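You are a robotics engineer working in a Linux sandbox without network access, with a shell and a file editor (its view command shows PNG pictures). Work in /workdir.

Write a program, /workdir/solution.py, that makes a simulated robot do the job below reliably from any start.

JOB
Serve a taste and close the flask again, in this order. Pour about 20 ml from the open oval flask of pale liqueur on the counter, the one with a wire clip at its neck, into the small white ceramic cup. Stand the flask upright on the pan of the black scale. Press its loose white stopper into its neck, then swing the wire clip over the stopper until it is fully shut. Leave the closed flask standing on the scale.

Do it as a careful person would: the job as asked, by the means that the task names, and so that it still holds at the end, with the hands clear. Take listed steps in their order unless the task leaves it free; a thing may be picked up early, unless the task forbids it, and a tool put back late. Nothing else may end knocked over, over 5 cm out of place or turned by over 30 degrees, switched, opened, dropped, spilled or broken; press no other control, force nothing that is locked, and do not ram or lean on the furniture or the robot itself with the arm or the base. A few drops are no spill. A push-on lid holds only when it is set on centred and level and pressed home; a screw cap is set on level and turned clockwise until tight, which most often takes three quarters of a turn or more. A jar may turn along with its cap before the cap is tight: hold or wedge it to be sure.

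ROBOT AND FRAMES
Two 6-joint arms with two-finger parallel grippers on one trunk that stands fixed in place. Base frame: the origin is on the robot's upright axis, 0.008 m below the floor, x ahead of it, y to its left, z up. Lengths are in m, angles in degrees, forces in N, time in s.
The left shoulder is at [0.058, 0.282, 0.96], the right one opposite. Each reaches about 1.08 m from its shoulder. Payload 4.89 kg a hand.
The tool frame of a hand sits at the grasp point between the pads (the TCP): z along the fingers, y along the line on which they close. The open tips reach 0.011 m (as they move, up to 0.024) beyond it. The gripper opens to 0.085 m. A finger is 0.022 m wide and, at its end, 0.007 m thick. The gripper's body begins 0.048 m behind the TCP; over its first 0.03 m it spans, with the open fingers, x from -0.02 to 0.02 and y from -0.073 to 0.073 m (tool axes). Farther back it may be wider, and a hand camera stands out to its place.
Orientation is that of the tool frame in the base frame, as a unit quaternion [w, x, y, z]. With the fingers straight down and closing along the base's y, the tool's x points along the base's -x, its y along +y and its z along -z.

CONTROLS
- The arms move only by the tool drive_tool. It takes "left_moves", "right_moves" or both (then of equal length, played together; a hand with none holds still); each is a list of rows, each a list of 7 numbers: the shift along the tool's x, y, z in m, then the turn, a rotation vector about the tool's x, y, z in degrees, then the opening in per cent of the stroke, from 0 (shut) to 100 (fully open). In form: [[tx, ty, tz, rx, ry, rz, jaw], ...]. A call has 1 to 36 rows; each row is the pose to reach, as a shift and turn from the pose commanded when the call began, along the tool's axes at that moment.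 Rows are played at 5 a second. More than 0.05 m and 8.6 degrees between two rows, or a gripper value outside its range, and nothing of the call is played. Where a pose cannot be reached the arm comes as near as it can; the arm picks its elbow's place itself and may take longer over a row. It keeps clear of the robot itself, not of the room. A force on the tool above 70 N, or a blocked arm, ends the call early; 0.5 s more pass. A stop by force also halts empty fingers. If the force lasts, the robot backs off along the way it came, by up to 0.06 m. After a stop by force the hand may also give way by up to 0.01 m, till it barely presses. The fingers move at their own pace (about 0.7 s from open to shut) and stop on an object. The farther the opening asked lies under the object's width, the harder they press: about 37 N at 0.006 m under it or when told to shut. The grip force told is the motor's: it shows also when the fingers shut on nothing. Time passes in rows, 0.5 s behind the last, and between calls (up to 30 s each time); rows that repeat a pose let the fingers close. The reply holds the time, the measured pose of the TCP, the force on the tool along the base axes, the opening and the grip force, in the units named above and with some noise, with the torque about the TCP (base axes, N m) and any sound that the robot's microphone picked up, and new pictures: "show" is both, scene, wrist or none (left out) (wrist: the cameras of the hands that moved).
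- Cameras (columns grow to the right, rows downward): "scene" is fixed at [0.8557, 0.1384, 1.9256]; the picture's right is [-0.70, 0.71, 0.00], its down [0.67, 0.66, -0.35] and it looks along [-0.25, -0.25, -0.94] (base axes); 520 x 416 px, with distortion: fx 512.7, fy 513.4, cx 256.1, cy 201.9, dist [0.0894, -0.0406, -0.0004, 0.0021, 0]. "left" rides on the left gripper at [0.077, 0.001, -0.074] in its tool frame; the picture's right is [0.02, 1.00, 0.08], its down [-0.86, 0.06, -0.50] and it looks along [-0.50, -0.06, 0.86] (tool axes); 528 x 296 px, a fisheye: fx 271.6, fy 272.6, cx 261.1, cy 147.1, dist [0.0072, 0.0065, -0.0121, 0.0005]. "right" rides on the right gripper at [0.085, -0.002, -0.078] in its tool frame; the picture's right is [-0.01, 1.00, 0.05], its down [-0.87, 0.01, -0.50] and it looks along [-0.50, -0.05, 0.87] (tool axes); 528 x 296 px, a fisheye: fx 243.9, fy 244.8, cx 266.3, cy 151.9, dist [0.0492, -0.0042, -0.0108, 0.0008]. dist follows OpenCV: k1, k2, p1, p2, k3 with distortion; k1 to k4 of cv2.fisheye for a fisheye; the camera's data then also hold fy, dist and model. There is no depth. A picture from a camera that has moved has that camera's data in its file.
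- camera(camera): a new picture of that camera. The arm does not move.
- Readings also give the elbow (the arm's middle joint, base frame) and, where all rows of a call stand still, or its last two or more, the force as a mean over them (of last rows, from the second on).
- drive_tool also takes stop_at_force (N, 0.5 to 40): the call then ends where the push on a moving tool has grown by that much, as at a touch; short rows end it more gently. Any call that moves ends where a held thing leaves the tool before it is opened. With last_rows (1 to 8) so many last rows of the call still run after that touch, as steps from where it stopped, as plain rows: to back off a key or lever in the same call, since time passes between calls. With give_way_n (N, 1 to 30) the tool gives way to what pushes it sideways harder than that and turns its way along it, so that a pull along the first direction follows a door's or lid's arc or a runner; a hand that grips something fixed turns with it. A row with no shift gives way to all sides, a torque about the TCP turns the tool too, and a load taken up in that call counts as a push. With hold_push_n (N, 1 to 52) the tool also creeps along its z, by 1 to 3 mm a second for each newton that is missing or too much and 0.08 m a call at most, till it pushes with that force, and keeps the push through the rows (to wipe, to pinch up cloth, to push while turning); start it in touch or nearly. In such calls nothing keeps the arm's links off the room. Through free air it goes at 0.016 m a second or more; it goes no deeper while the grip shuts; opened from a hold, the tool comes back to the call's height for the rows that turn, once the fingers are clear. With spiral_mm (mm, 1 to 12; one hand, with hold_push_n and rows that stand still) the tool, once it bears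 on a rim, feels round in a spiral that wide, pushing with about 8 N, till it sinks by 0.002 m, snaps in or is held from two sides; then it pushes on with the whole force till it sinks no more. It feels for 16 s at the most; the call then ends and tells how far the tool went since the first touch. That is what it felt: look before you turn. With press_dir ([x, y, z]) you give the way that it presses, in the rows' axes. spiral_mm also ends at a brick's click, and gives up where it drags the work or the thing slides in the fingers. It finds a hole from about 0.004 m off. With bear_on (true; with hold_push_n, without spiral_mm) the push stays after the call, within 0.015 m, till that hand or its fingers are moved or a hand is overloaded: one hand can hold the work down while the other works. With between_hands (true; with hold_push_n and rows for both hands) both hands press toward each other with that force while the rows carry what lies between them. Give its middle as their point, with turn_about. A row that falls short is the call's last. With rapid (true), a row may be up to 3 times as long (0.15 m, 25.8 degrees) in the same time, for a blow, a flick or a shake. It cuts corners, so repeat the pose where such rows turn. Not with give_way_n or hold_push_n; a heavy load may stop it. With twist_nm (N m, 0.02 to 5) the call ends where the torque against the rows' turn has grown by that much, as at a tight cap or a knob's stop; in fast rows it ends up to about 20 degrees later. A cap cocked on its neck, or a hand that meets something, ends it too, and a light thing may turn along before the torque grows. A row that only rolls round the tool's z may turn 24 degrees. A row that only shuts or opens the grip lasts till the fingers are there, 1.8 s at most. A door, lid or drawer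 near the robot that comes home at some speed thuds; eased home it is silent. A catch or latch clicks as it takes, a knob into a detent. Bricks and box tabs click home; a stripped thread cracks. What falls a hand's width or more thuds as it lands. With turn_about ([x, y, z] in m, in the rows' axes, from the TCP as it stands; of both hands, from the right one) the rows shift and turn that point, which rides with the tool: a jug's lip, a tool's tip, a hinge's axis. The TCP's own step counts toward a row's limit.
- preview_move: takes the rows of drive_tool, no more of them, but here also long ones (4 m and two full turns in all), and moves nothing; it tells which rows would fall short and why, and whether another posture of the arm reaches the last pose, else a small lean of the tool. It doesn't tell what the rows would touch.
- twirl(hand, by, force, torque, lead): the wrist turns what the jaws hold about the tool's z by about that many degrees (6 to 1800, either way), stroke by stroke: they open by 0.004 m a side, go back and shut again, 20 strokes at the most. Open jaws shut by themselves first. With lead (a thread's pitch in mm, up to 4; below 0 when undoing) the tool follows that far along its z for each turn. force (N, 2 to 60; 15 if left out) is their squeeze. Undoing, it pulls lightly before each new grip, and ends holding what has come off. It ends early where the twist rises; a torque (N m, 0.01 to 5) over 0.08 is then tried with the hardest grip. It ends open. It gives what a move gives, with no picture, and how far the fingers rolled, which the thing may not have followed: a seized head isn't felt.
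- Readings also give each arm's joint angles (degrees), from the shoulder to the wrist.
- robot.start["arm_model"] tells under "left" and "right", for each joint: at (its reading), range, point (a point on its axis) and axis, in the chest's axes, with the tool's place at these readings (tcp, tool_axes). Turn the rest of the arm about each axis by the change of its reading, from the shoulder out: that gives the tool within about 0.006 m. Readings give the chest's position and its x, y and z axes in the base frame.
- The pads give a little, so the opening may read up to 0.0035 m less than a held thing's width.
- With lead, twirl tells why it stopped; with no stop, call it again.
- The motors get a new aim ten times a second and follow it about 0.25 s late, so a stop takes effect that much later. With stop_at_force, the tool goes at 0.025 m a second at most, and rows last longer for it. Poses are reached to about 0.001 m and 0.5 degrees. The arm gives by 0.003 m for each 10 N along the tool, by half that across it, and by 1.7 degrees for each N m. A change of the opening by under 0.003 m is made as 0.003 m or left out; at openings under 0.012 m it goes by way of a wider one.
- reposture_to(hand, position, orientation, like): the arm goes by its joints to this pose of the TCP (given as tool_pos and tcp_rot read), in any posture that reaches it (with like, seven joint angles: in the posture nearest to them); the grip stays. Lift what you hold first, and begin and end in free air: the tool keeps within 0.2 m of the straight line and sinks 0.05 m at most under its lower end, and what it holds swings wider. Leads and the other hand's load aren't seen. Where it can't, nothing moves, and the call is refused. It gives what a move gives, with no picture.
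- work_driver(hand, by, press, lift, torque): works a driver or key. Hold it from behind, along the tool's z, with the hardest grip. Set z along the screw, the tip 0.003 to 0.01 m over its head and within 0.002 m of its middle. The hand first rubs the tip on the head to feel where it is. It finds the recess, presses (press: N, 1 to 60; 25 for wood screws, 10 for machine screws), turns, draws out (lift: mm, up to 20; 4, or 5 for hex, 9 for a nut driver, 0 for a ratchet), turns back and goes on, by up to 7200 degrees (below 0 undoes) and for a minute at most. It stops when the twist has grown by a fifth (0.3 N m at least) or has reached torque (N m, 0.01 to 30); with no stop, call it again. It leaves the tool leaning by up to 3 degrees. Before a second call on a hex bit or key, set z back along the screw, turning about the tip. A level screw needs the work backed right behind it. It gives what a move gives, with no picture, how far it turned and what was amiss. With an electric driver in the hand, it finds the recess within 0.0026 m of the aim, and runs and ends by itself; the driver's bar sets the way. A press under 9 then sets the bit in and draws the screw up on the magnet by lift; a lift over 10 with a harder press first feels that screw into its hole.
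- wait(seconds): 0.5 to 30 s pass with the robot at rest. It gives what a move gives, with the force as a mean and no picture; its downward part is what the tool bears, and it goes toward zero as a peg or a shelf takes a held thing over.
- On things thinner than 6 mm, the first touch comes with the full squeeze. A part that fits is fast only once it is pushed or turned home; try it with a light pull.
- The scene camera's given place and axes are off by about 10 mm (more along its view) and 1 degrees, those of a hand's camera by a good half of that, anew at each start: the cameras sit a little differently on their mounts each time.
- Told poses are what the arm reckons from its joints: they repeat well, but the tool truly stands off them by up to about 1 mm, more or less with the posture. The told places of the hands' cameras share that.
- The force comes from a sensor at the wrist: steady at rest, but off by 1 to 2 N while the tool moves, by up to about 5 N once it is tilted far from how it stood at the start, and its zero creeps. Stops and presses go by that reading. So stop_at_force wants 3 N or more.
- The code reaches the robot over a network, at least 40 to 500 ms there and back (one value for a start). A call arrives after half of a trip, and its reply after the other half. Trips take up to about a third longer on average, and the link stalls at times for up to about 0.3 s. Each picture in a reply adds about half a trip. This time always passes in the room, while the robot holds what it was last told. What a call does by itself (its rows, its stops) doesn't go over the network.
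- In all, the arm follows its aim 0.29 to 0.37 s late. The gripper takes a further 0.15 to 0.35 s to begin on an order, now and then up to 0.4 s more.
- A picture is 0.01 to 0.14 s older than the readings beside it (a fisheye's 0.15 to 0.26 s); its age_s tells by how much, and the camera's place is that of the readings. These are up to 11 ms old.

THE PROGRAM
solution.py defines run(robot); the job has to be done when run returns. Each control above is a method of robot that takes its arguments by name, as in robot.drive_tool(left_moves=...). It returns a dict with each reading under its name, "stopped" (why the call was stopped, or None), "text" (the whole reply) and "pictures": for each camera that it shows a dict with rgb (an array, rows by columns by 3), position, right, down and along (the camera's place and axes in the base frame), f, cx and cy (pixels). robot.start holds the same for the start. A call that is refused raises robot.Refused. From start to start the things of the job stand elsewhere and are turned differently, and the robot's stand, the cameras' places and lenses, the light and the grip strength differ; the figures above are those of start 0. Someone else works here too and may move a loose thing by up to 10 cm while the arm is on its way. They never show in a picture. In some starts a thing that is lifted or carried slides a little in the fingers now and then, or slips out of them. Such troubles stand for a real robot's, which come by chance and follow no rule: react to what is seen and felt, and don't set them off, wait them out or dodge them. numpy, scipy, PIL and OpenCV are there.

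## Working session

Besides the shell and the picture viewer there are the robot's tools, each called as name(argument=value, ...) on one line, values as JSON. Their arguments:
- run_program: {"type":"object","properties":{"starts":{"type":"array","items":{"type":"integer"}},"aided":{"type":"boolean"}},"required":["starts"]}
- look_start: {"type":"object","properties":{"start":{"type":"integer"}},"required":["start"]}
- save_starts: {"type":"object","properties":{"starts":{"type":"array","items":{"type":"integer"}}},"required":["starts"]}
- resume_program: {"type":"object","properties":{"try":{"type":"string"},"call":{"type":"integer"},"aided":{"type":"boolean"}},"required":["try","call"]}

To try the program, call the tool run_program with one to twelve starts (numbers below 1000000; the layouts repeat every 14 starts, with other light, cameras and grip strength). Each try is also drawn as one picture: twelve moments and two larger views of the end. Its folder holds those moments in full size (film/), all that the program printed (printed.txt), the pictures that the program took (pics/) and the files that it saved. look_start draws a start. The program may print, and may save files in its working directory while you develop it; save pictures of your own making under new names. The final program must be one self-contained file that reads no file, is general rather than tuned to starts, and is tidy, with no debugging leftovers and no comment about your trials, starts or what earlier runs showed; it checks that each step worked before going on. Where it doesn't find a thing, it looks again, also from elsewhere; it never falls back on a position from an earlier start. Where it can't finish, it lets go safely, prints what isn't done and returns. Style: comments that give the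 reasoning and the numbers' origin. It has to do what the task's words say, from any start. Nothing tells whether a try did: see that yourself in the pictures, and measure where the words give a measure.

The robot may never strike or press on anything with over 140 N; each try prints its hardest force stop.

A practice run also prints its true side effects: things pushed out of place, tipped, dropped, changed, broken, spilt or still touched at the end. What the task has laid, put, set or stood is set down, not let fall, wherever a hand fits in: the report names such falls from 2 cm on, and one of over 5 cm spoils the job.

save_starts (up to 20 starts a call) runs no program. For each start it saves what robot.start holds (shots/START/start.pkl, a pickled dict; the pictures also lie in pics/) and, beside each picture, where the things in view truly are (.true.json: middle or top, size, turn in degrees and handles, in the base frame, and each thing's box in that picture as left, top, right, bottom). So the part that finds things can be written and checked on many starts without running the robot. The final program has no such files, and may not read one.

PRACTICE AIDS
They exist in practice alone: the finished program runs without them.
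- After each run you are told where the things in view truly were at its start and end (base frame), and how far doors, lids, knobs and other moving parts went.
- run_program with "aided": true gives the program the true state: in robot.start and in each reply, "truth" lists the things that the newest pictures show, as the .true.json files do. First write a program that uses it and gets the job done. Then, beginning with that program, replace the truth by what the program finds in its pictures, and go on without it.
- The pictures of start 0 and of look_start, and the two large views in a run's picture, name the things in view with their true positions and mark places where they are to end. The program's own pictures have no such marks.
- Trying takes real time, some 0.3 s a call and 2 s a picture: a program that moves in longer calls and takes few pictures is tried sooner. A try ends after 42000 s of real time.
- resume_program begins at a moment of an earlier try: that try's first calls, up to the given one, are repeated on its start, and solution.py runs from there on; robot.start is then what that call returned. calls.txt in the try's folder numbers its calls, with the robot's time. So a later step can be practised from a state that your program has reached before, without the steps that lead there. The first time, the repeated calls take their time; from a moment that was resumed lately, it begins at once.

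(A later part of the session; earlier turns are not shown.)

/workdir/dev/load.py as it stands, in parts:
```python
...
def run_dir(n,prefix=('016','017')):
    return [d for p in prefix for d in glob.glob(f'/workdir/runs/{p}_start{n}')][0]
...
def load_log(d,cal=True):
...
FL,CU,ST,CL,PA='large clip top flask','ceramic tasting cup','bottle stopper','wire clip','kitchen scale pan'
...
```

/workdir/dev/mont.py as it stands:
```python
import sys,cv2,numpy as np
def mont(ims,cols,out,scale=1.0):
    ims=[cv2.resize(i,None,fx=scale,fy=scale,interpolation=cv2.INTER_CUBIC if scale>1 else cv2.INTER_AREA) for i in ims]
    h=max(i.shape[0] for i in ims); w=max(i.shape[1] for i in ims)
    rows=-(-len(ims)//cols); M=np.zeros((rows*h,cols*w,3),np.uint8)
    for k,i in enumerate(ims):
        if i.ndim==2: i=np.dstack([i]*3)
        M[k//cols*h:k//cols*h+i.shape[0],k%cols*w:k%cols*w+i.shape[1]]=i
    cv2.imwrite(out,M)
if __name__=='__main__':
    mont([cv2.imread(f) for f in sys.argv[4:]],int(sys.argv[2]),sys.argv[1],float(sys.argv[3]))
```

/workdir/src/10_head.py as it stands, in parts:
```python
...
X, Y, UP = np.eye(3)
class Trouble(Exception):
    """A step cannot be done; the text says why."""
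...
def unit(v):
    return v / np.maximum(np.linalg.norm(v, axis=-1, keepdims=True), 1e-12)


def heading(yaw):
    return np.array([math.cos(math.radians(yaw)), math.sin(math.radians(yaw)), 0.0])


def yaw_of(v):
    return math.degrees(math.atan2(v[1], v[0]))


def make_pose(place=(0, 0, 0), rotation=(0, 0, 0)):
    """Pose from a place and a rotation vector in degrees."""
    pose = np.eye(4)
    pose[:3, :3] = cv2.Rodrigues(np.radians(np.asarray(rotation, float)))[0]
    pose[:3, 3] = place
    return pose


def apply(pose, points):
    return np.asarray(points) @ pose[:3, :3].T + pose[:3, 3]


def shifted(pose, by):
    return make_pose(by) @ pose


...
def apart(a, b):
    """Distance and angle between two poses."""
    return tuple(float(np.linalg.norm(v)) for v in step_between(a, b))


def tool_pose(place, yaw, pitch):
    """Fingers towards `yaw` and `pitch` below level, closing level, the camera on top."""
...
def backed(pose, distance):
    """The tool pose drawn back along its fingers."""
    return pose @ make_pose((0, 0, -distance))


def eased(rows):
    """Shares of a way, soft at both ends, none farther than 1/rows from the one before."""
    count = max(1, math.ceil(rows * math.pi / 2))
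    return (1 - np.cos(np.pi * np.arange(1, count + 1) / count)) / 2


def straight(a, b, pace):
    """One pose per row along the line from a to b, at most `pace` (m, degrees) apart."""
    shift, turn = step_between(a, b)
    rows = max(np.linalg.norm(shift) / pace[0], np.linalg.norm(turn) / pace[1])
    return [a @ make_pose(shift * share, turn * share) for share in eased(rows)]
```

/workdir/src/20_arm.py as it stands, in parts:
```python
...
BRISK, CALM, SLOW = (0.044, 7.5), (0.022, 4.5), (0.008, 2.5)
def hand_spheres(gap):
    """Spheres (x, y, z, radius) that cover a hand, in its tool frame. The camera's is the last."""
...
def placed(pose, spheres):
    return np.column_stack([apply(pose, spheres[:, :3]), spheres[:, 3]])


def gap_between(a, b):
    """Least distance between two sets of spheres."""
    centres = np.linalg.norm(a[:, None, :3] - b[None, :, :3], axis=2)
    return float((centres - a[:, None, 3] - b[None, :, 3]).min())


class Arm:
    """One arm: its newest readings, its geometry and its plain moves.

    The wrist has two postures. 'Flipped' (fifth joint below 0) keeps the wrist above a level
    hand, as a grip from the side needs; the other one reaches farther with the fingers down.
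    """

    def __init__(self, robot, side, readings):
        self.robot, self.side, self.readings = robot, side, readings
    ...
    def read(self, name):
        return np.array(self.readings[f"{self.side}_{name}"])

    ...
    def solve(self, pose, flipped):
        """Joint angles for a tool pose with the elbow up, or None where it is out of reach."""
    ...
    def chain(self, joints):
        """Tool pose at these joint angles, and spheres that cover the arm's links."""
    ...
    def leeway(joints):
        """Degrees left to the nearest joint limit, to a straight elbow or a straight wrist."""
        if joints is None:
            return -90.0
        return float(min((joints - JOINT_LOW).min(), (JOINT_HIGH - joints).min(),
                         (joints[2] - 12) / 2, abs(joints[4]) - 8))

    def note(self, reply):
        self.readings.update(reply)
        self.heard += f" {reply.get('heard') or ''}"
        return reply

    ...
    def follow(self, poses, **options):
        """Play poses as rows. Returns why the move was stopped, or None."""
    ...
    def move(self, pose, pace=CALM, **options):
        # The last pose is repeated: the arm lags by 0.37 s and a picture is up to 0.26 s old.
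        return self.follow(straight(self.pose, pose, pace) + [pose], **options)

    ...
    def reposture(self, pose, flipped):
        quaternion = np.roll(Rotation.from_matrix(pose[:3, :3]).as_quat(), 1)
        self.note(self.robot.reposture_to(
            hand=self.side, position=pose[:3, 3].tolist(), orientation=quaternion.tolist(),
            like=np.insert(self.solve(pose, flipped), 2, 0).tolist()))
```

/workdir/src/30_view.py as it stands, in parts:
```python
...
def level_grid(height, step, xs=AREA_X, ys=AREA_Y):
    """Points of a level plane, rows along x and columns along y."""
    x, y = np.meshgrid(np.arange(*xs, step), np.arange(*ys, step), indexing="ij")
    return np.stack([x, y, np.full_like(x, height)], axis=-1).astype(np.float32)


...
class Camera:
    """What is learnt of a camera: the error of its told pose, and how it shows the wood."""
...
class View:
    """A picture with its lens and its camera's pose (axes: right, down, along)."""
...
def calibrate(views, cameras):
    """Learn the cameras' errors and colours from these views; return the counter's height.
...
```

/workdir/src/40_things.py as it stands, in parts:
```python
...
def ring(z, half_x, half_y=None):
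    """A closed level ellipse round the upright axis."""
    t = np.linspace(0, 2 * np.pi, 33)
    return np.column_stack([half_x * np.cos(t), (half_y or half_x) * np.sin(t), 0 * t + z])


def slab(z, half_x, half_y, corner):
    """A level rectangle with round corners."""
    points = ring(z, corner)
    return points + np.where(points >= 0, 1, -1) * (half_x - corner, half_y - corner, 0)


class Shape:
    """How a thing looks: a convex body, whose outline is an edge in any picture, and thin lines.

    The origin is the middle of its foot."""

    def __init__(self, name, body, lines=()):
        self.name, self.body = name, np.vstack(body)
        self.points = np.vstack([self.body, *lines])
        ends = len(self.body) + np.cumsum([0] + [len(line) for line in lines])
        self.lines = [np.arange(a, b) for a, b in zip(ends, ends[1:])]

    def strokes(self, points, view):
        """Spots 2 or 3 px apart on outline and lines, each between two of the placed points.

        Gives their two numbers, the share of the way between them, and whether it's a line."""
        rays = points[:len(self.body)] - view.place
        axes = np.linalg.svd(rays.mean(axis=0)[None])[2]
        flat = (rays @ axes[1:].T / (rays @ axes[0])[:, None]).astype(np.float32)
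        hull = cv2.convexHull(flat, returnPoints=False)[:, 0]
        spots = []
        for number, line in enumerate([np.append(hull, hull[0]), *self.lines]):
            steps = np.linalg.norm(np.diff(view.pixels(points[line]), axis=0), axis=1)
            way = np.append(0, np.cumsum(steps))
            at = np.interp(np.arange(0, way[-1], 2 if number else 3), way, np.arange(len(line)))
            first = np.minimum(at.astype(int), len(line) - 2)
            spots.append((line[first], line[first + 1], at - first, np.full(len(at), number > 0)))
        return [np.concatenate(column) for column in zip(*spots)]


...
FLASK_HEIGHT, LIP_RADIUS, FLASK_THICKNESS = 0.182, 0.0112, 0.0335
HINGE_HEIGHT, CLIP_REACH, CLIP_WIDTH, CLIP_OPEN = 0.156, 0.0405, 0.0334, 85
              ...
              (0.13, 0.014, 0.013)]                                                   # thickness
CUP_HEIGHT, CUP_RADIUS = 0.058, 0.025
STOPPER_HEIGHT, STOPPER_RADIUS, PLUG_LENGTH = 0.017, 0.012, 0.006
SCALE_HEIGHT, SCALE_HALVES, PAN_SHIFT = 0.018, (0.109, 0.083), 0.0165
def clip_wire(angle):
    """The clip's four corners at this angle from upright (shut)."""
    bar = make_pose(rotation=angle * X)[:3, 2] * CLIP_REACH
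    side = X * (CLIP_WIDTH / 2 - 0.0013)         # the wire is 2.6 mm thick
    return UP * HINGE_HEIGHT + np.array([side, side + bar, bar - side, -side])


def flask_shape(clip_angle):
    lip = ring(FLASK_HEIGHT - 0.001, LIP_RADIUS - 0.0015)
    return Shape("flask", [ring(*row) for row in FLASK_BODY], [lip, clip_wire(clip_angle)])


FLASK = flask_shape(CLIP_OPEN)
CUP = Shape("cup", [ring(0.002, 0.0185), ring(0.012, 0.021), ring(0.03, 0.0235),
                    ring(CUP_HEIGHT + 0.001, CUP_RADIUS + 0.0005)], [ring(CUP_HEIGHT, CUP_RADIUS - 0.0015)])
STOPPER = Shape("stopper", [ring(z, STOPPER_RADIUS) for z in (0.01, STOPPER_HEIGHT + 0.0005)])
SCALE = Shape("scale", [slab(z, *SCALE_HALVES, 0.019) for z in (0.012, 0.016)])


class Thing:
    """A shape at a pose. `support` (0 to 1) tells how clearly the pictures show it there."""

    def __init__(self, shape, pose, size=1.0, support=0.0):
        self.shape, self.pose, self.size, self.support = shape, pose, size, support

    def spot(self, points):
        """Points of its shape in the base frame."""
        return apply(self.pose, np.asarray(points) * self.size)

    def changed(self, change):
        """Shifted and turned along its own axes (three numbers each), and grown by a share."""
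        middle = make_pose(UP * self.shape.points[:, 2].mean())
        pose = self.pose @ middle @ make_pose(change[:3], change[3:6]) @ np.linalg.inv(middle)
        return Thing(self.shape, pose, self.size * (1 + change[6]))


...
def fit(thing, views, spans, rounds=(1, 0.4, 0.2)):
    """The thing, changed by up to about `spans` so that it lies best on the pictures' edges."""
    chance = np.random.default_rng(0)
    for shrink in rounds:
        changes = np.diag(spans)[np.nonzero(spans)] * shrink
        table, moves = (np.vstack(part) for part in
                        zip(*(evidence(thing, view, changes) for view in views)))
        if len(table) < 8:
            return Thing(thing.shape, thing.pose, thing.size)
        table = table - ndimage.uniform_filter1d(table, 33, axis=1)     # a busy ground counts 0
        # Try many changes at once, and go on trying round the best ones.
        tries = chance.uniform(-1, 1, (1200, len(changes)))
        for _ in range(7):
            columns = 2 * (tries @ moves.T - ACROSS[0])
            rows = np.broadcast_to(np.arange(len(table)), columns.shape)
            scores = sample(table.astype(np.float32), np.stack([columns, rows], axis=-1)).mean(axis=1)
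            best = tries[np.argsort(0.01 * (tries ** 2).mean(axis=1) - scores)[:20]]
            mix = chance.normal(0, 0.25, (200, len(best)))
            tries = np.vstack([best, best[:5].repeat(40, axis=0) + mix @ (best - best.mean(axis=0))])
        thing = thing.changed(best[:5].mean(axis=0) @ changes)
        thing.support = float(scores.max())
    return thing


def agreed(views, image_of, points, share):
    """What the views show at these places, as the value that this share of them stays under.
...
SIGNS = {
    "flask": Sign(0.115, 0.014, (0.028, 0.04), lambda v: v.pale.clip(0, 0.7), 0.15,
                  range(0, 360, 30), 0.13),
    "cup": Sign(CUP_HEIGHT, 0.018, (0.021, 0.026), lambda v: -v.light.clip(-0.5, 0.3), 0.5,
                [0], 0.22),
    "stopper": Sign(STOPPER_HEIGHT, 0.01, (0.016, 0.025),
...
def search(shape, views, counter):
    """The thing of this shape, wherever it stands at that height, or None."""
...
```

```bash
cd /workdir && python - <<'E'
s=open('src/40_things.py').read()
s=s.replace('''    """How a thing looks: a convex body, whose outline is an edge in any picture, and thin lines.

    The origin is the middle of its foot."""

    def __init__(self, name, body, lines=()):
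        self.name, self.body = name, np.vstack(body)
''','''    """A convex body, whose outline is an edge in any picture, thin lines that show besides, and
    spheres that cover it all. The origin is the middle of its foot."""

    def __init__(self, name, body, lines, spheres):
        self.name, self.body, self.spheres = name, np.vstack(body), np.array(spheres)
''')
a=s.index('def flask_shape'); b=s.index('class Thing')
s=s[:a]+'''def flask_shape(clip_angle):
    wire = clip_wire(clip_angle)
    spheres = [(side * (wide - thick), 0, z, thick + 0.002)
               for z, wide, thick in FLASK_BODY for side in (-1, 0, 1)]
    spheres += [(0, 0, z, LIP_RADIUS + 0.002) for z in (0.145, 0.16, 0.173)]
    spheres += [(*point, 0.008) for point in (*wire, *(wire[1:] + wire[:-1]) / 2)]
    return Shape("flask", [ring(*row) for row in FLASK_BODY],
                 [ring(FLASK_HEIGHT - 0.001, LIP_RADIUS - 0.0015), wire], spheres)


FLASK = flask_shape(CLIP_OPEN)
CUP = Shape("cup", [ring(z, radius + CUP_WALL) for z, radius in CUP_INSIDE],
            [ring(CUP_HEIGHT, CUP_RADIUS - CUP_WALL / 2)],
            [(0, 0, 0.025, CUP_RADIUS)] + [(*point, 0.006) for point in ring(0.053, 0.02)[::2]])
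STOPPER = Shape("stopper", [ring(z, STOPPER_RADIUS) for z in (0.01, STOPPER_HEIGHT + 0.0005)], [],
                [(0, 0, 0.009, STOPPER_RADIUS + 0.002)])
SCALE = Shape("scale", [slab(z, *SCALE_HALVES, 0.019) for z in (0.012, 0.016)], [],
              [(x, y, 0, SCALE_HEIGHT + 0.004) for x in np.linspace(-0.095, 0.095, 10)
               for y in np.linspace(-0.07, 0.07, 8)])


'''+s[b:]
s=s.replace('''CUP_HEIGHT, CUP_RADIUS = 0.058, 0.025
''','''CUP_HEIGHT, CUP_RADIUS, CUP_WALL = 0.058, 0.025, 0.003
CUP_INSIDE = [(0.0043, 0.016), (0.012, 0.018), (0.03, 0.0205), (0.059, 0.0222)]       # z, radius
''')
s=s.replace('''    def changed(self, change):''','''    def spheres(self):
        return placed(self.pose, self.shape.spheres * self.size)

    def at(self, pose):
        return Thing(self.shape, pose, self.size)

    def changed(self, change):''')
s=s.replace("return Thing(thing.shape, thing.pose, thing.size)","return thing.at(thing.pose)")
s+='''def other_things(views, counter, known):
    """Spheres where something else stands taller than 4 cm.

    A flat cloth or the floor hides the wood from as many views under the counter's level as
    over it; only what stands up does so over it alone."""
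    def hides_wood(height):
        return agreed(views, lambda v: v.pale, level_grid(counter + height, 0.02), 0.1) > 0.5

    solid, places = True, []
    for height in (0.04, 0.07, 0.1, 0.13, 0.16, 0.19):
        solid = solid & hides_wood(height)
        places.append(level_grid(counter + height, 0.02)[
            solid & ~ndimage.binary_dilation(hides_wood(-height), iterations=2)])
    places = np.vstack(places)
    apart_from_known = cdist(places[:, :2], np.vstack([t.spheres() for t in known])[:, :2]) > 0.03
    return np.insert(places[apart_from_known.all(axis=1)], 3, 0.015, axis=1)


def pan_of(scale, views):
    """The pose of the pan's middle. The pan lies towards the end that has no display."""
    ends = [np.mean(agreed(views, lambda v: v.light, scale.spot(
        ring(SCALE_HEIGHT, 0.008, 0.02) + X * end * 0.085), 0.5)) for end in (-1, 1)]
    return scale.pose @ make_pose(scale.size * np.array(
        [PAN_SHIFT if ends[0] > ends[1] else -PAN_SHIFT, 0, SCALE_HEIGHT]))


def wall_in_sight(cup, levels, eye, spheres):
    """Rings of points on the cup's inner wall, and which of them the rim and the spheres leave
    in sight from the eye."""
    points = cup.spot([ring(z, np.interp(z, *zip(*CUP_INSIDE))) for z in levels])
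    rim, ways = cup.spot(UP * CUP_HEIGHT), unit(eye - points)
    crossing = points + ways * ((rim - points)[..., 2:] / ways[..., 2:])
    in_sight = np.linalg.norm(crossing - rim, axis=-1) < (CUP_RADIUS - 2 * CUP_WALL) * cup.size
    off = np.linalg.norm(np.cross(spheres[:, :3] - eye, ways[..., None, :]), axis=-1)
    return points, in_sight & (off > spheres[:, 3]).all(axis=-1)


def millilitres(cup, view, spheres):
    """How much the cup holds, from where the pool meets the far wall, or None if that's hidden.

    The pool shows from about 4 ml on. It has under half of the wall's blue, the bare floor
    about three quarters. A millimetre of level is 1.2 ml."""
    step, band = 0.00025, 8                      # the wall is compared 2 mm over and under a level
    levels = np.arange(CUP_INSIDE[0][0], CUP_HEIGHT - 0.006, step)
    points, in_sight = wall_in_sight(cup, levels, view.place, spheres)
    in_sight &= view.at(view.clear, points) > 0.99
    blue, both = view.at(view.rgb[..., 2], points), in_sight[2 * band:] & in_sight[:-2 * band]
    count = both.sum(axis=1)
    if (count >= 3).mean() < 0.5:
        return None
    over, under = ((part * both).sum(axis=1) / (count + 1)
                   for part in (blue[2 * band:], blue[:-2 * band]))
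    edge = np.argmax((over - under) * (count >= 3))
    if under[edge] > 0.68 * over[edge]:
        return 0.0
    radii = np.interp(levels[:edge + band], *zip(*CUP_INSIDE))
    return float((np.pi * radii ** 2).sum() * step * cup.size ** 3 * 1e6)


'''
open('src/40_things.py','w').write(s)
s=open('src/20_arm.py').read()
a=s.index('def gap_between'); b=s.index('class Arm')
s=s[:a]+'''def gap_between(a, b):
    """Least distance between two sets of spheres."""
    return float((cdist(a[:, :3], b[:, :3]) - a[:, None, 3] - b[None, :, 3]).min(initial=1.0))


'''+s[b:]
s=s.replace('''    def note(self, reply):''','''    def swing(self, a, b, pace):
        """Like straight(), but with all joints turning evenly, which gets round their limits."""
        first, last = self.solve(a, self.flipped), self.solve(b, self.flipped)
        if first is None or last is None:
            return straight(a, b, pace)
        poses = [self.chain(joints)[0] for joints in np.linspace(first, last, 11)]
        rows = 11 * max(max(np.divide(apart(*pair), pace)) for pair in zip(poses, poses[1:]))
        return [self.chain(first + (last - first) * share)[0] for share in eased(rows)]

    def note(self, reply):''')
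open('src/20_arm.py','w').write(s)
E
cat > src/50_room.py <<'E'
# ------------------------------------------------------------------------ looking and travelling

# Poses (x, y, z, yaw, pitch) of the right hand for the first look round; the left mirrors them.
# They stay 0.1 m above the flask, and turn the hand widely, which the calibration needs.
SURVEY = [(0.58, -0.22, 1.17, 200, 108), (0.8, -0.27, 1.17, 250, 110), (0.64, 0.0, 1.17, 165, 100),
          (0.76, -0.1, 1.15, 90, 50), (0.62, -0.22, 1.15, 50, 35)]
ASIDE = (0.42, -0.38, 1.22, 180, 90)
AMPLE = 0.025                                    # a margin beyond which more is no better
Lookout = namedtuple("Lookout", "pose flipped eye margin")


class Room:
    """What is known of the counter and the things on it, and how a hand gets about there."""

    def __init__(self, robot):
        self.robot, readings = robot, dict(robot.start)
        self.left, self.right = self.arms = [Arm(robot, s, readings) for s in ("left", "right")]
        self.cameras = {"left": Camera((0.006, 0.6)), "right": Camera((0.006, 0.6)),
                        "scene": Camera((0.011, 1.0))}
        self.mounts = {}                         # each hand's camera in its tool frame
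        self.counter = USUAL_HEIGHT
        self.things = {}                         # by name; what a hand carries is not among them
        self.pan_on_scale = np.eye(4)
        self.clutter = np.zeros((0, 4))

    def other(self, arm):
        return self.right if arm is self.left else self.left

    @property
    def pan(self):
        return self.things["scale"].pose @ self.pan_on_scale

    def look(self, arm=None):
        """A new picture from this hand's camera, or from the scene camera."""
        name = arm.side if arm else "scene"
        picture = self.robot.camera(camera=name)["pictures"][name]
        bare = np.vstack([each.spheres(load=np.zeros((0, 4))) for each in self.arms])
        return View(self.cameras[name], picture, bare)

    def obstacles(self, *without):
        return np.vstack([thing.spheres() for name, thing in self.things.items()
                          if name not in without] + [np.zeros((0, 4))])

    def margin(self, arm, poses, flipped, obstacles, gap=None, load=None):
        """The least room that these tool poses leave; 5 degrees at a joint count as 1 cm."""
        least = AMPLE
        for pose in poses:
            joints = arm.solve(pose, flipped)
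            if arm.leeway(joints) <= 0:
                return -1.0
            spheres = arm.spheres(joints, gap, load)
            own = spheres[:len(spheres) - len(arm.load if load is None else load)]
            # The other things are known only roughly: they make a way worse, but never bar it.
            least = min(least, 0.002 * arm.leeway(joints), gap_between(spheres, obstacles),
                        (own[:, 2] - own[:, 3]).min() - self.counter,
                        max(0.004, 0.01 + gap_between(spheres, self.clutter) / 2))
        return least

    def travel(self, arm, goal, flipped=None, pace=BRISK, upright=False, past=()):
        """Move a hand through free air: directly, else over the top, else by way of its home.

        `past` names things that it may come close to."""
        if flipped not in (None, arm.flipped):
            self.travel(arm, arm.home)
            arm.reposture(arm.home, flipped)
        obstacles = np.vstack([self.obstacles(*past), self.other(arm).spheres()])
        ends = [arm.pose, goal]
        enough = self.margin(arm, ends, arm.flipped, obstacles) - 0.003
        routes = [ends]
        for via, height in itertools.product(([], [arm.home]), (0.17, 0.24, 0.31)):
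            first, last = (shifted(end, UP * max(0, self.counter + height - end[2, 3]))
                           for end in ends)
            routes.append([ends[0], first, *via, last, goal])
        best = (0.0, None)
        for route, link in itertools.product(routes, [straight] + [arm.swing] * (not upright)):
            path = [pose for a, b in zip(route, route[1:]) for pose in link(a, b, pace)]
            best = max(best, (self.margin(arm, path, arm.flipped, obstacles), path),
                       key=lambda pair: pair[0])
            if best[0] > max(enough, 0):
                break
        if best[1] is None:
            raise Trouble(f"the {arm.side} hand finds no free way")
        stopped = arm.follow(best[1] + [goal])
        if stopped or apart(arm.pose, goal)[0] > 0.006:
            raise Trouble(f"the {arm.side} hand didn't arrive: {stopped or 'it fell short'}")

    def lookouts(self, arm, target, distance, elevations, obstacles, postures):
        """Free poses from which this hand's camera looks straight at the target."""
        for flipped, elevation, yaw, roll in itertools.product(
                postures, elevations, range(0, 360, 20), range(0, 360, 45)):
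            eye = backed(tool_pose(target, yaw, elevation), distance)
            pose = eye @ make_pose(rotation=UP * roll) @ np.linalg.inv(self.mounts[arm.side])
            margin = self.margin(arm, [pose], flipped, obstacles)
            if margin > 0.012 and pose[0, 3] > AREA_X[0]:
                yield Lookout(pose, flipped, eye[:3, 3], margin)

    def look_round(self, arm, target, distance, count):
        """Pictures of the target from sides that differ as much as this hand can manage."""
        obstacles = np.vstack([self.obstacles(), self.other(arm).spheres()])
        # High enough for a flask to pass under the hand, wherever it may have been put.
        choice = [lookout for lookout in self.lookouts(
            arm, target, distance, (45, 60, 75), obstacles, [arm.flipped])
            if lookout.pose[2, 3] > self.counter + 0.25 and lookout.margin > 0.02]
        views = [self.look()]
        while choice and len(views) <= count:
            eyes = [unit(view.place - target) for view in views]
            merits = [cdist([unit(lookout.eye - target)], eyes).min()
                      - apart(arm.pose, lookout.pose)[1] / 400 for lookout in choice]
            self.travel(arm, choice.pop(int(np.argmax(merits))).pose)
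            views.append(self.look(arm))
        return views

    def survey(self):
        """Look at the counter from ten hand poses and the scene camera, and find everything."""
        def visit(arm, x, y, z, yaw, pitch):
            if arm.move(tool_pose((x, y * arm.sign, z), yaw * arm.sign, pitch), BRISK):
                raise Trouble(f"the {arm.side} hand met something on its look round")

        for arm in self.arms:
            visit(arm, *ASIDE)
        views = [self.look()]
        for arm in self.arms:
            for numbers in SURVEY:
                visit(arm, *numbers)
                views.append(self.look(arm))
            self.mounts[arm.side] = np.linalg.inv(arm.pose) @ views[-1].told
            arm.move(arm.home, BRISK)
        self.counter = calibrate(views, list(self.cameras.values()))
        self.mounts = {side: told @ self.cameras[side].error for side, told in self.mounts.items()}
        missing = [shape for shape in (SCALE, FLASK, CUP, STOPPER) if not self.find(shape, views)]
        for shape in missing:
            self.find_anew(shape, np.array([np.mean(AREA_X), 0, self.counter]), self.arms)
        self.clutter = other_things(views, self.counter, self.things.values())

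    def find(self, shape, views):
        """Search these pictures for a thing, on the counter and on the pan, and note it."""
        heights = (0,) if shape is SCALE else (0, SCALE_HEIGHT)
        found = [search(shape, views, self.counter + height) for height in heights]
        found = [thing for thing in found if thing]
        if found:
            self.things[shape.name] = thing = max(found, key=lambda each: each.support)
            if shape is SCALE:
                self.pan_on_scale = np.linalg.inv(thing.pose) @ pan_of(thing, views)
        return bool(found)

    def find_anew(self, shape, near, arms):
        """Look for a thing from several sides, with one hand after the other."""
        views = []
        for arm, distance in itertools.product(arms, (0.38, 0.45)):
            views += self.look_round(arm, near + UP * 0.04, distance, 3)
            self.travel(arm, arm.home)
            if self.find(shape, views):
                return
        raise Trouble(f"the {shape.name} is not to be found")

    def confirm(self, name, arm):
        """Whether this hand's camera shows a thing where it was; if not, it is found anew."""
        known, turns = self.things[name], len(SIGNS[name].yaws) > 1
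        seen = fit(known, [self.look(arm), self.look()], (0.008, 0.008, 0, 0, 0, 6 * turns, 0))
        distance, angle = apart(known.pose, seen.pose)
        if seen.support > SIGNS[name].least and distance < 0.006 and angle < 6:
            self.things[name] = seen
            return True
        print(f"The {name} is not where it was; looking for it.")
        self.travel(arm, arm.home)
        self.find_anew(known.shape, known.pose[:3, 3], [arm])
        return False


E
cat > src/60_plan.py <<'E'
# ------------------------------------------------------------------------------------ planning

# The flask is gripped across its thin side where it is widest. Steeper than 20 degrees, the
# hand's camera would meet the neck.
GRIP_HEIGHT, GRIP_PITCHES, GRIP_OPENING = 0.078, (18, 10, 2), 0.07
APPROACH = 0.12                                  # from where the camera sees all of the flask
FIRST_TILT, LAST_TILT = 56, 112                  # even a brimful flask pours nothing at the first
# The stopper is taken 60 degrees steep, which the right arm can keep all the way to the pan. With
# the TCP this far above the stopper's foot, the finger tips end 2 mm above the plug.
STEEP, STOPPER_GRIP = 60, (-0.003, 0, 0.0335)
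BODY_HOLD, LIP_HOLD = 0.1, 0.17                  # heights at which the left hand holds the flask
CLOSED_HEIGHT = FLASK_HEIGHT + STOPPER_HEIGHT - PLUG_LENGTH
FORK_GAP = 0.0265                                # clears the stopper, but not the clip's wires

Grip = namedtuple("Grip", "arm flipped flask")   # the flask's pose is in the tool frame
Pour = namedtuple("Pour", "yaw lean")            # which way the flask tips, and how the hand slopes


def holding(grip, flask_pose):
    """The tool pose that brings the gripped flask to this pose."""
    return flask_pose @ np.linalg.inv(grip.flask.pose)


def flask_grips(room):
    """The ways to grip the standing flask, each with its margin."""
    flask = room.things["flask"]
    for arm, way, pitch, flipped in itertools.product(
            room.arms, (0, 180), GRIP_PITCHES, (True, False)):
        pose = flask.pose @ tool_pose(UP * GRIP_HEIGHT * flask.size, way, pitch)
        poses = [backed(pose, back) for back in np.linspace(0, APPROACH, 5)]
        margin = room.margin(arm, poses + [shifted(pose, UP * 0.08)], flipped,
                             room.obstacles("flask"), GRIP_OPENING)
        if margin > 0.003 and not len(arm.load):
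            yield Grip(arm, flipped, flask.at(np.linalg.inv(pose) @ flask.pose)), margin


def pour_pose(room, grip, pour, tilt):
    """The tool pose with the flask's lip over the cup, as low as flask and hand allow.

    The flask tips away from its clip, which so stays on top, and by `lean` away from the hand,
    which so stays clear of the counter."""
    cup, flask = room.things["cup"], grip.flask
    way = heading(90 - math.copysign(pour.lean, flask.pose[2, 0]))
    pose = make_pose(rotation=UP * (pour.yaw - yaw_of(way))) @ make_pose(
        rotation=np.cross(UP, way) * tilt)
    lip = apply(pose, (UP * FLASK_HEIGHT + way * LIP_RADIUS) * flask.size)
    rim = cup.spot(UP * CUP_HEIGHT)
    # The stream leaves the lip at a crawl and lands about 6 mm farther on.
    tool = holding(grip, shifted(pose, rim - heading(pour.yaw) * 0.006 - lip))
    spheres = placed(tool, np.vstack([flask.spheres(), hand_spheres(FLASK_THICKNESS)]))
    beside = np.linalg.norm(spheres[:, :2] - rim[:2], axis=1) - spheres[:, 3] - CUP_RADIUS
    floor = np.interp(beside, (0, 0.025), (rim[2] + 0.005, room.counter + SCALE_HEIGHT))
    return shifted(tool, UP * (floor + spheres[:, 3] - spheres[:, 2]).max())


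def pour_start(room, grip, pour):
    """The tool pose with the flask upright, from which it is tipped about the grip."""
    pose = pour_pose(room, grip, pour, 0)
    pose[:3, 3] = pour_pose(room, grip, pour, FIRST_TILT)[:3, 3] + UP * 0.05
    return pose


def plan_pour(room, grips):
    """The roomiest way to pour at which the other hand sees the level: grip, pour, lookout."""
    ways = []
    for (grip, margin), lean, yaw in itertools.product(grips, (25, 12), range(0, 360, 10)):
        pour = Pour(yaw, lean)
        if grip.arm.leeway(grip.arm.solve(pour_pose(room, grip, pour, 90), grip.flipped)) <= 0:
            continue
        poses = [pour_pose(room, grip, pour, tilt) for tilt in np.linspace(FIRST_TILT, 104, 4)]
        poses += straight(poses[0], pour_start(room, grip, pour), (0.1, 30))
        room_left = [room.margin(grip.arm, [pose], grip.flipped, room.obstacles("flask", "cup"),
                                 FLASK_THICKNESS, grip.flask.spheres()) for pose in poses]
        merit = min(margin, *room_left) + np.mean([margin, *room_left]) / 2 + lean / 1e4
        if min(room_left) > 0.003:
            ways.append((merit, grip, pour, poses))
    best = (0.0, None)
    for merit, grip, pour, poses in sorted(ways, key=lambda way: -way[0]):
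        if merit <= best[0]:
            break
        sight, lookout = plan_watch(room, grip, pour, poses)
        best = max(best, (merit * sight, (grip, pour, lookout)), key=lambda pair: pair[0])
    return best[1]


def plan_watch(room, grip, pour, poses):
    """The other hand's best lookout on the cup's far wall, and how good it is (0 to 1)."""
    cup, watcher = room.things["cup"], room.other(grip.arm)
    pourer = [grip.arm.spheres(grip.arm.solve(pose, grip.flipped), FLASK_THICKNESS,
                               grip.flask.spheres()) for pose in poses]
    obstacles = np.vstack([room.obstacles("flask"), *pourer])
    target = cup.spot(UP * CUP_HEIGHT) - heading(pour.yaw) * 0.03        # the neck is to show too
    best = (0.0, 0.0, None)
    # From under 60 degrees the rim hides the level; from over 75 the wall shrinks to nothing.
    for distance in (0.24, 0.32):
        for lookout in room.lookouts(watcher, target, distance, (60, 70), obstacles, (False, True)):
            steep = math.degrees(math.asin(unit(lookout.eye - cup.spot(UP * 0.024))[2]))
            if not 60 < steep < 72:
                continue
            _, in_sight = wall_in_sight(cup, (0.012, 0.024), lookout.eye, np.vstack(pourer[1:4]))
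            sight = min(1, in_sight.sum(axis=1).min() / 9) * min(1, lookout.margin / 0.02)
            merit = (sight + in_sight.mean() / 2 - distance - 0.05 * (lookout.flipped != watcher.flipped)
                     - apart(watcher.home, lookout.pose)[1] / 2000)
            if sight > 0.5 and merit > best[0]:
                best = (merit, sight, lookout)
        if best[1] == 1:
            break
    return best[1:]


class Closing:
    """The hands' poses for closing the standing flask.

    The left hand comes level along the clip's hinge; the right one comes steeply across it."""

    def __init__(self, room, flask):
        self.flask = flask
        wide = flask.pose[:3, 0]
        self.hinge = yaw_of(wide * np.sign(wide @ (flask.pose[:3, 3] - room.left.shoulder)))
        self.yaw = self.hinge + 90
        self.shutting = heading(yaw_of(wide) + 90)           # the way the clip's bar ends its swing
        self.pushed = self.shutting @ heading(self.yaw) > 0  # or is it pulled from the far side?

    def hold(self, height):
        # With the finger tips, 12 mm short of the TCP: that leaves more room for the right hand.
        return backed(tool_pose(self.flask.spot(UP * height), self.hinge, 0), 0.012)

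    def seat(self, stopper_in_hand):
        """The tool pose with the stopper's plug just at the mouth."""
        pose = tool_pose(self.flask.spot(UP * FLASK_HEIGHT), self.yaw, STEEP)
        return pose @ make_pose(-stopper_in_hand[:3, 3])

    def pinch(self, angle):
        """The pads on the clip's corners. They grip the last 9 mm of its side wires."""
        wire = clip_wire(angle)
        middle = wire.mean(axis=0) + (wire[1] - wire[0]) * (0.5 - 0.0045 / CLIP_REACH)
        return backed(tool_pose(self.flask.spot(middle), self.yaw, STEEP), 0.014)

    def fork(self, beyond):
        """The fingers behind the clip's corners, this far past the neck's axis."""
        pose = tool_pose(self.flask.spot(UP * CLOSED_HEIGHT) + self.shutting * beyond, self.yaw, 65)
        # They push with the front edge of their tips, or pull with their backs 4 mm above those.
        return pose @ make_pose((-0.011, 0, -0.022) if self.pushed else (0.011, 0, -0.02))

    def margin(self, room):
        """The least room that the two arms have for all this."""
        obstacles, none = room.obstacles("flask", "stopper"), np.zeros((0, 4))
        holds = [backed(self.hold(height), back)
                 for height in (BODY_HOLD, LIP_HOLD) for back in (0, 0.04, 0.08)]
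        works = [self.pinch(CLIP_OPEN), self.fork(-0.02), self.fork(0.03),
                 shifted(self.fork(0), UP * 0.04)]
        return min(room.margin(room.left, holds, True, obstacles, 0.06, none),
                   room.margin(room.right, works, False, obstacles, 0.04, none))


def setting_margin(room, grip, flask_pose):
    """The room for setting the gripped flask down at this pose and drawing the hand back."""
    tool = holding(grip, flask_pose)
    return min(room.margin(grip.arm, [backed(tool, back) for back in (0, 0.04, 0.08)], grip.flipped,
                           room.obstacles("flask"), GRIP_OPENING, np.zeros((0, 4))),
               room.margin(grip.arm, [shifted(tool, UP * 0.05)], grip.flipped,
                           room.obstacles("flask"), FLASK_THICKNESS, grip.flask.spheres()))


def plan_stand(room, grip):
    """A pose on the pan that this grip reaches and where the flask can be closed, or None.

    It is as near the pan's middle as the left arm's reach allows; 4 cm off, the foot is still
    1 cm inside the pan's edge."""
    middle = room.pan[:3, 3]
    outward = yaw_of(middle - room.left.shoulder)
    best = (-1.0, None)
    for off, turn, way in itertools.product(np.arange(5) * 0.01, range(-20, 41, 5), (0, 180)):
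        pose = make_pose(middle - heading(outward) * off, UP * (outward + turn + way))
        margin = setting_margin(room, grip, pose)
        if margin > 0.002:
            margin = min(margin, Closing(room, grip.flask.at(pose)).margin(room), 0.014)
        if margin > 0.002:
            best = max(best, (margin - off / 8 - abs(turn) / 3e4, pose), key=lambda pair: pair[0])
    return best[1]


def plan_rest(room, grip):
    """A free pose on the counter where this grip can leave the flask and either hand can take it.

    It lies no nearer to the robot than the other things do, so that it is on the counter."""
    places = np.array([thing.pose[:3, 3] for thing in room.things.values()])
    best = (0.003, None)
    for x, y, yaw in itertools.product(places[:, 0].min() + np.arange(4) * 0.04,
                                       np.linspace(-0.2, 0.2, 9), range(0, 360, 30)):
        pose = make_pose((x, y, room.counter), UP * yaw)
        margin = min(gap_between(grip.flask.at(pose).spheres(), room.obstacles("flask")) / 2,
                     setting_margin(room, grip, pose))
        merit = margin * (2 + abs(heading(yaw)[0]) - 2 * abs(y) - x) / 2
        best = max(best, (merit, pose), key=lambda pair: pair[0])
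    if best[1] is None:
        raise Trouble("there is no free place for the flask")
    return best[1]


E
cat > dev/t_plan.py <<'E'
import sys; sys.path.insert(0,'dev')
from load import *
def make_room(n):
    d=run_dir(n); views,cams,h,truth,log=load_log(d)
    room=Room(SimpleNamespace(start=log[0][2])); room.cameras=cams; room.counter=h
    F=pickle.load(open(d+'/found.pkl','rb'))
    for sh in(FLASK,CUP,STOPPER,SCALE): room.things[sh.name]=Thing(sh,*F[sh.name])
    room.pan_on_scale=np.linalg.inv(room.things['scale'].pose)@pan_of(room.things['scale'],views)
    room.clutter=other_things(views,h,room.things.values())
    for a,v in zip(room.arms,(views[1],views[6])): room.mounts[a.side]=np.linalg.inv(Arm(None,a.side,v.rd).pose)@v.pose
    room.err=np.linalg.norm(room.pan[:3,3]-truth[PA]['top'])
    return room
def gd(room,g):
    t=holding(g,room.things['flask'].pose); return '%s%s y%.0f p%.0f'%(g.arm.side[0],'F' if g.flipped else 'N',yaw_of(t[:,2]),-np.degrees(np.arcsin(t[2,2])))
if __name__=='__main__':
  for n in map(int,sys.argv[1:]):
    room=make_room(n); t0=time.time()
    G=list(flask_grips(room)); S=[plan_stand(room,g) for g,m in G]; t1=time.time()
    print(n,'pan err %.1f'%(room.err*1000),len(room.clutter),[gd(room,g)+' %.0f %s'%(m*1000,'-' if s is None else 'S') for (g,m),s in zip(G,S)])
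    p=plan_pour(room,[g for g,s in zip(G,S) if s is not None])
    if p:
        g,pour,lk=p; s=plan_stand(room,g); c=Closing(room,g.flask.at(s))
        print('   ',gd(room,g),pour,'watch',lk.flipped,np.round(lk.eye-room.things['cup'].pose[:3,3],2),'%.3f'%lk.margin,'stand off %.0f hinge %.0f'%(1000*apart(s,room.pan)[0],c.hinge),c.pushed,'%.3f'%c.margin(room),'t %.1f %.1f'%(t1-t0,time.time()-t1),flush=True)
    else: print('    NONE', 'pour only:',plan_pour(room,G) is not None)
E
export OMP_NUM_THREADS=1; python dev/t_plan.py 0 1 2 3 4 5 6 > /tmp/a 2>&1 & python dev/t_plan.py 7 8 9 10 11 12 13 > /tmp/b 2>&1; wait; cat /tmp/a /tmp/b
```

```text
0 pan err 1.2 78 ['lF y12 p18 25 S', 'lF y12 p10 18 S', 'rF y12 p18 25 S', 'rF y12 p10 18 S']
    rF y12 p18 Pour(yaw=90, lean=25) watch False [-0.02  0.09  0.27] 0.025 stand off 0 hinge -30 True 0.025 t 0.9 0.7
1 pan err 0.6 116 ['lF y-29 p18 25 -', 'lF y-29 p10 25 -', 'lF y-29 p2 25 S', 'rF y-29 p18 20 S', 'rN y-29 p18 18 S', 'rF y-29 p10 6 S']
    lF y-29 p2 Pour(yaw=20, lean=25) watch False [ 0.06 -0.09  0.27] 0.020 stand off 40 hinge -39 True 0.022 t 0.7 0.9
2 pan err 1.8 130 ['rF y70 p18 19 S', 'rN y70 p18 16 S', 'rF y70 p10 7 S']
    rF y70 p18 Pour(yaw=280, lean=25) watch False [ 0.11 -0.01  0.27] 0.021 stand off 40 hinge -47 False 0.016 t 0.6 0.6
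3 pan err 1.2 57 ['lF y-29 p18 25 -', 'lF y-29 p10 25 -', 'lF y-29 p2 25 S', 'rF y-29 p2 8 S']
    lF y-29 p2 Pour(yaw=30, lean=25) watch False [-0.01 -0.12  0.36] 0.025 stand off 40 hinge -42 True 0.012 t 0.2 1.8
4 pan err 1.6 125 ['rN y95 p18 22 S', 'rN y95 p10 5 -']
    rN y95 p18 Pour(yaw=120, lean=25) watch False [-0.05  0.08  0.27] 0.025 stand off 0 hinge -40 True 0.025 t 0.3 0.5
5 pan err 1.7 115 ['lF y-67 p18 24 S', 'lN y-67 p18 16 S', 'lF y-67 p10 8 S', 'rN y113 p18 23 S', 'rN y113 p10 11 -']
    lF y-67 p18 Pour(yaw=280, lean=25) watch False [-0.03 -0.09  0.27] 0.024 stand off 30 hinge -35 False 0.025 t 0.7 0.6
6 pan err 0.8 351 ['lN y67 p18 16 S', 'rF y67 p10 5 S', 'rF y67 p2 22 S']
    lN y67 p18 Pour(yaw=10, lean=12) watch False [-0.   -0.16  0.34] 0.021 stand off 0 hinge 6 True 0.010 t 0.6 1.5
7 pan err 1.6 133 ['lN y-82 p18 13 S', 'rN y98 p18 20 S']
    rN y98 p18 Pour(yaw=20, lean=25) watch False [0.06 0.07 0.27] 0.025 stand off 0 hinge -37 False 0.025 t 0.4 0.7
8 pan err 0.7 182 ['lF y16 p18 25 S', 'lF y16 p10 25 S', 'lF y16 p2 25 S', 'rF y16 p18 25 S', 'rF y16 p10 25 S', 'rF y16 p2 25 S']
    rF y16 p2 Pour(yaw=110, lean=12) watch False [-0.08  0.05  0.27] 0.025 stand off 0 hinge -32 True 0.022 t 1.3 6.0
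9 pan err 1.3 93 ['lN y42 p18 16 S', 'rF y42 p18 25 S', 'rF y42 p10 25 S', 'rF y42 p2 25 S']
    rF y42 p10 Pour(yaw=310, lean=25) watch False [ 0.07 -0.05  0.27] 0.024 stand off 10 hinge -41 False 0.016 t 0.7 0.6
10 pan err 1.3 120 ['lN y85 p18 5 S', 'lF y-95 p18 4 S', 'lN y-95 p18 25 S', 'lN y-95 p10 15 -', 'rN y85 p18 5 S', 'rF y85 p2 13 S']
    lF y-95 p18 Pour(yaw=290, lean=25) watch False [-0.04 -0.13  0.33] 0.022 stand off 30 hinge -34 False 0.025 t 0.9 1.3
11 pan err 1.3 164 ['lF y-66 p18 21 S', 'lF y-66 p10 15 S']
    lF y-66 p18 Pour(yaw=40, lean=25) watch False [ 0.09 -0.06  0.27] 0.017 stand off 0 hinge -35 True 0.025 t 0.5 3.0
12 pan err 1.9 111 ['lF y-73 p18 4 S', 'rN y-73 p18 4 S', 'rN y107 p18 25 S', 'rN y107 p10 25 S', 'rN y107 p2 17 -']
    rN y107 p10 Pour(yaw=80, lean=25) watch False [0.02 0.09 0.27] 0.025 stand off 40 hinge -65 True 0.013 t 0.7 0.8
13 pan err 2.0 146 ['lF y-27 p18 25 S', 'lF y-27 p10 25 S', 'lF y-27 p2 25 S', 'rN y-27 p18 15 S']
    lF y-27 p10 Pour(yaw=30, lean=25) watch False [ 0.03 -0.12  0.27] 0.025 stand off 0 hinge -32 True 0.014 t 0.7 6.3
```

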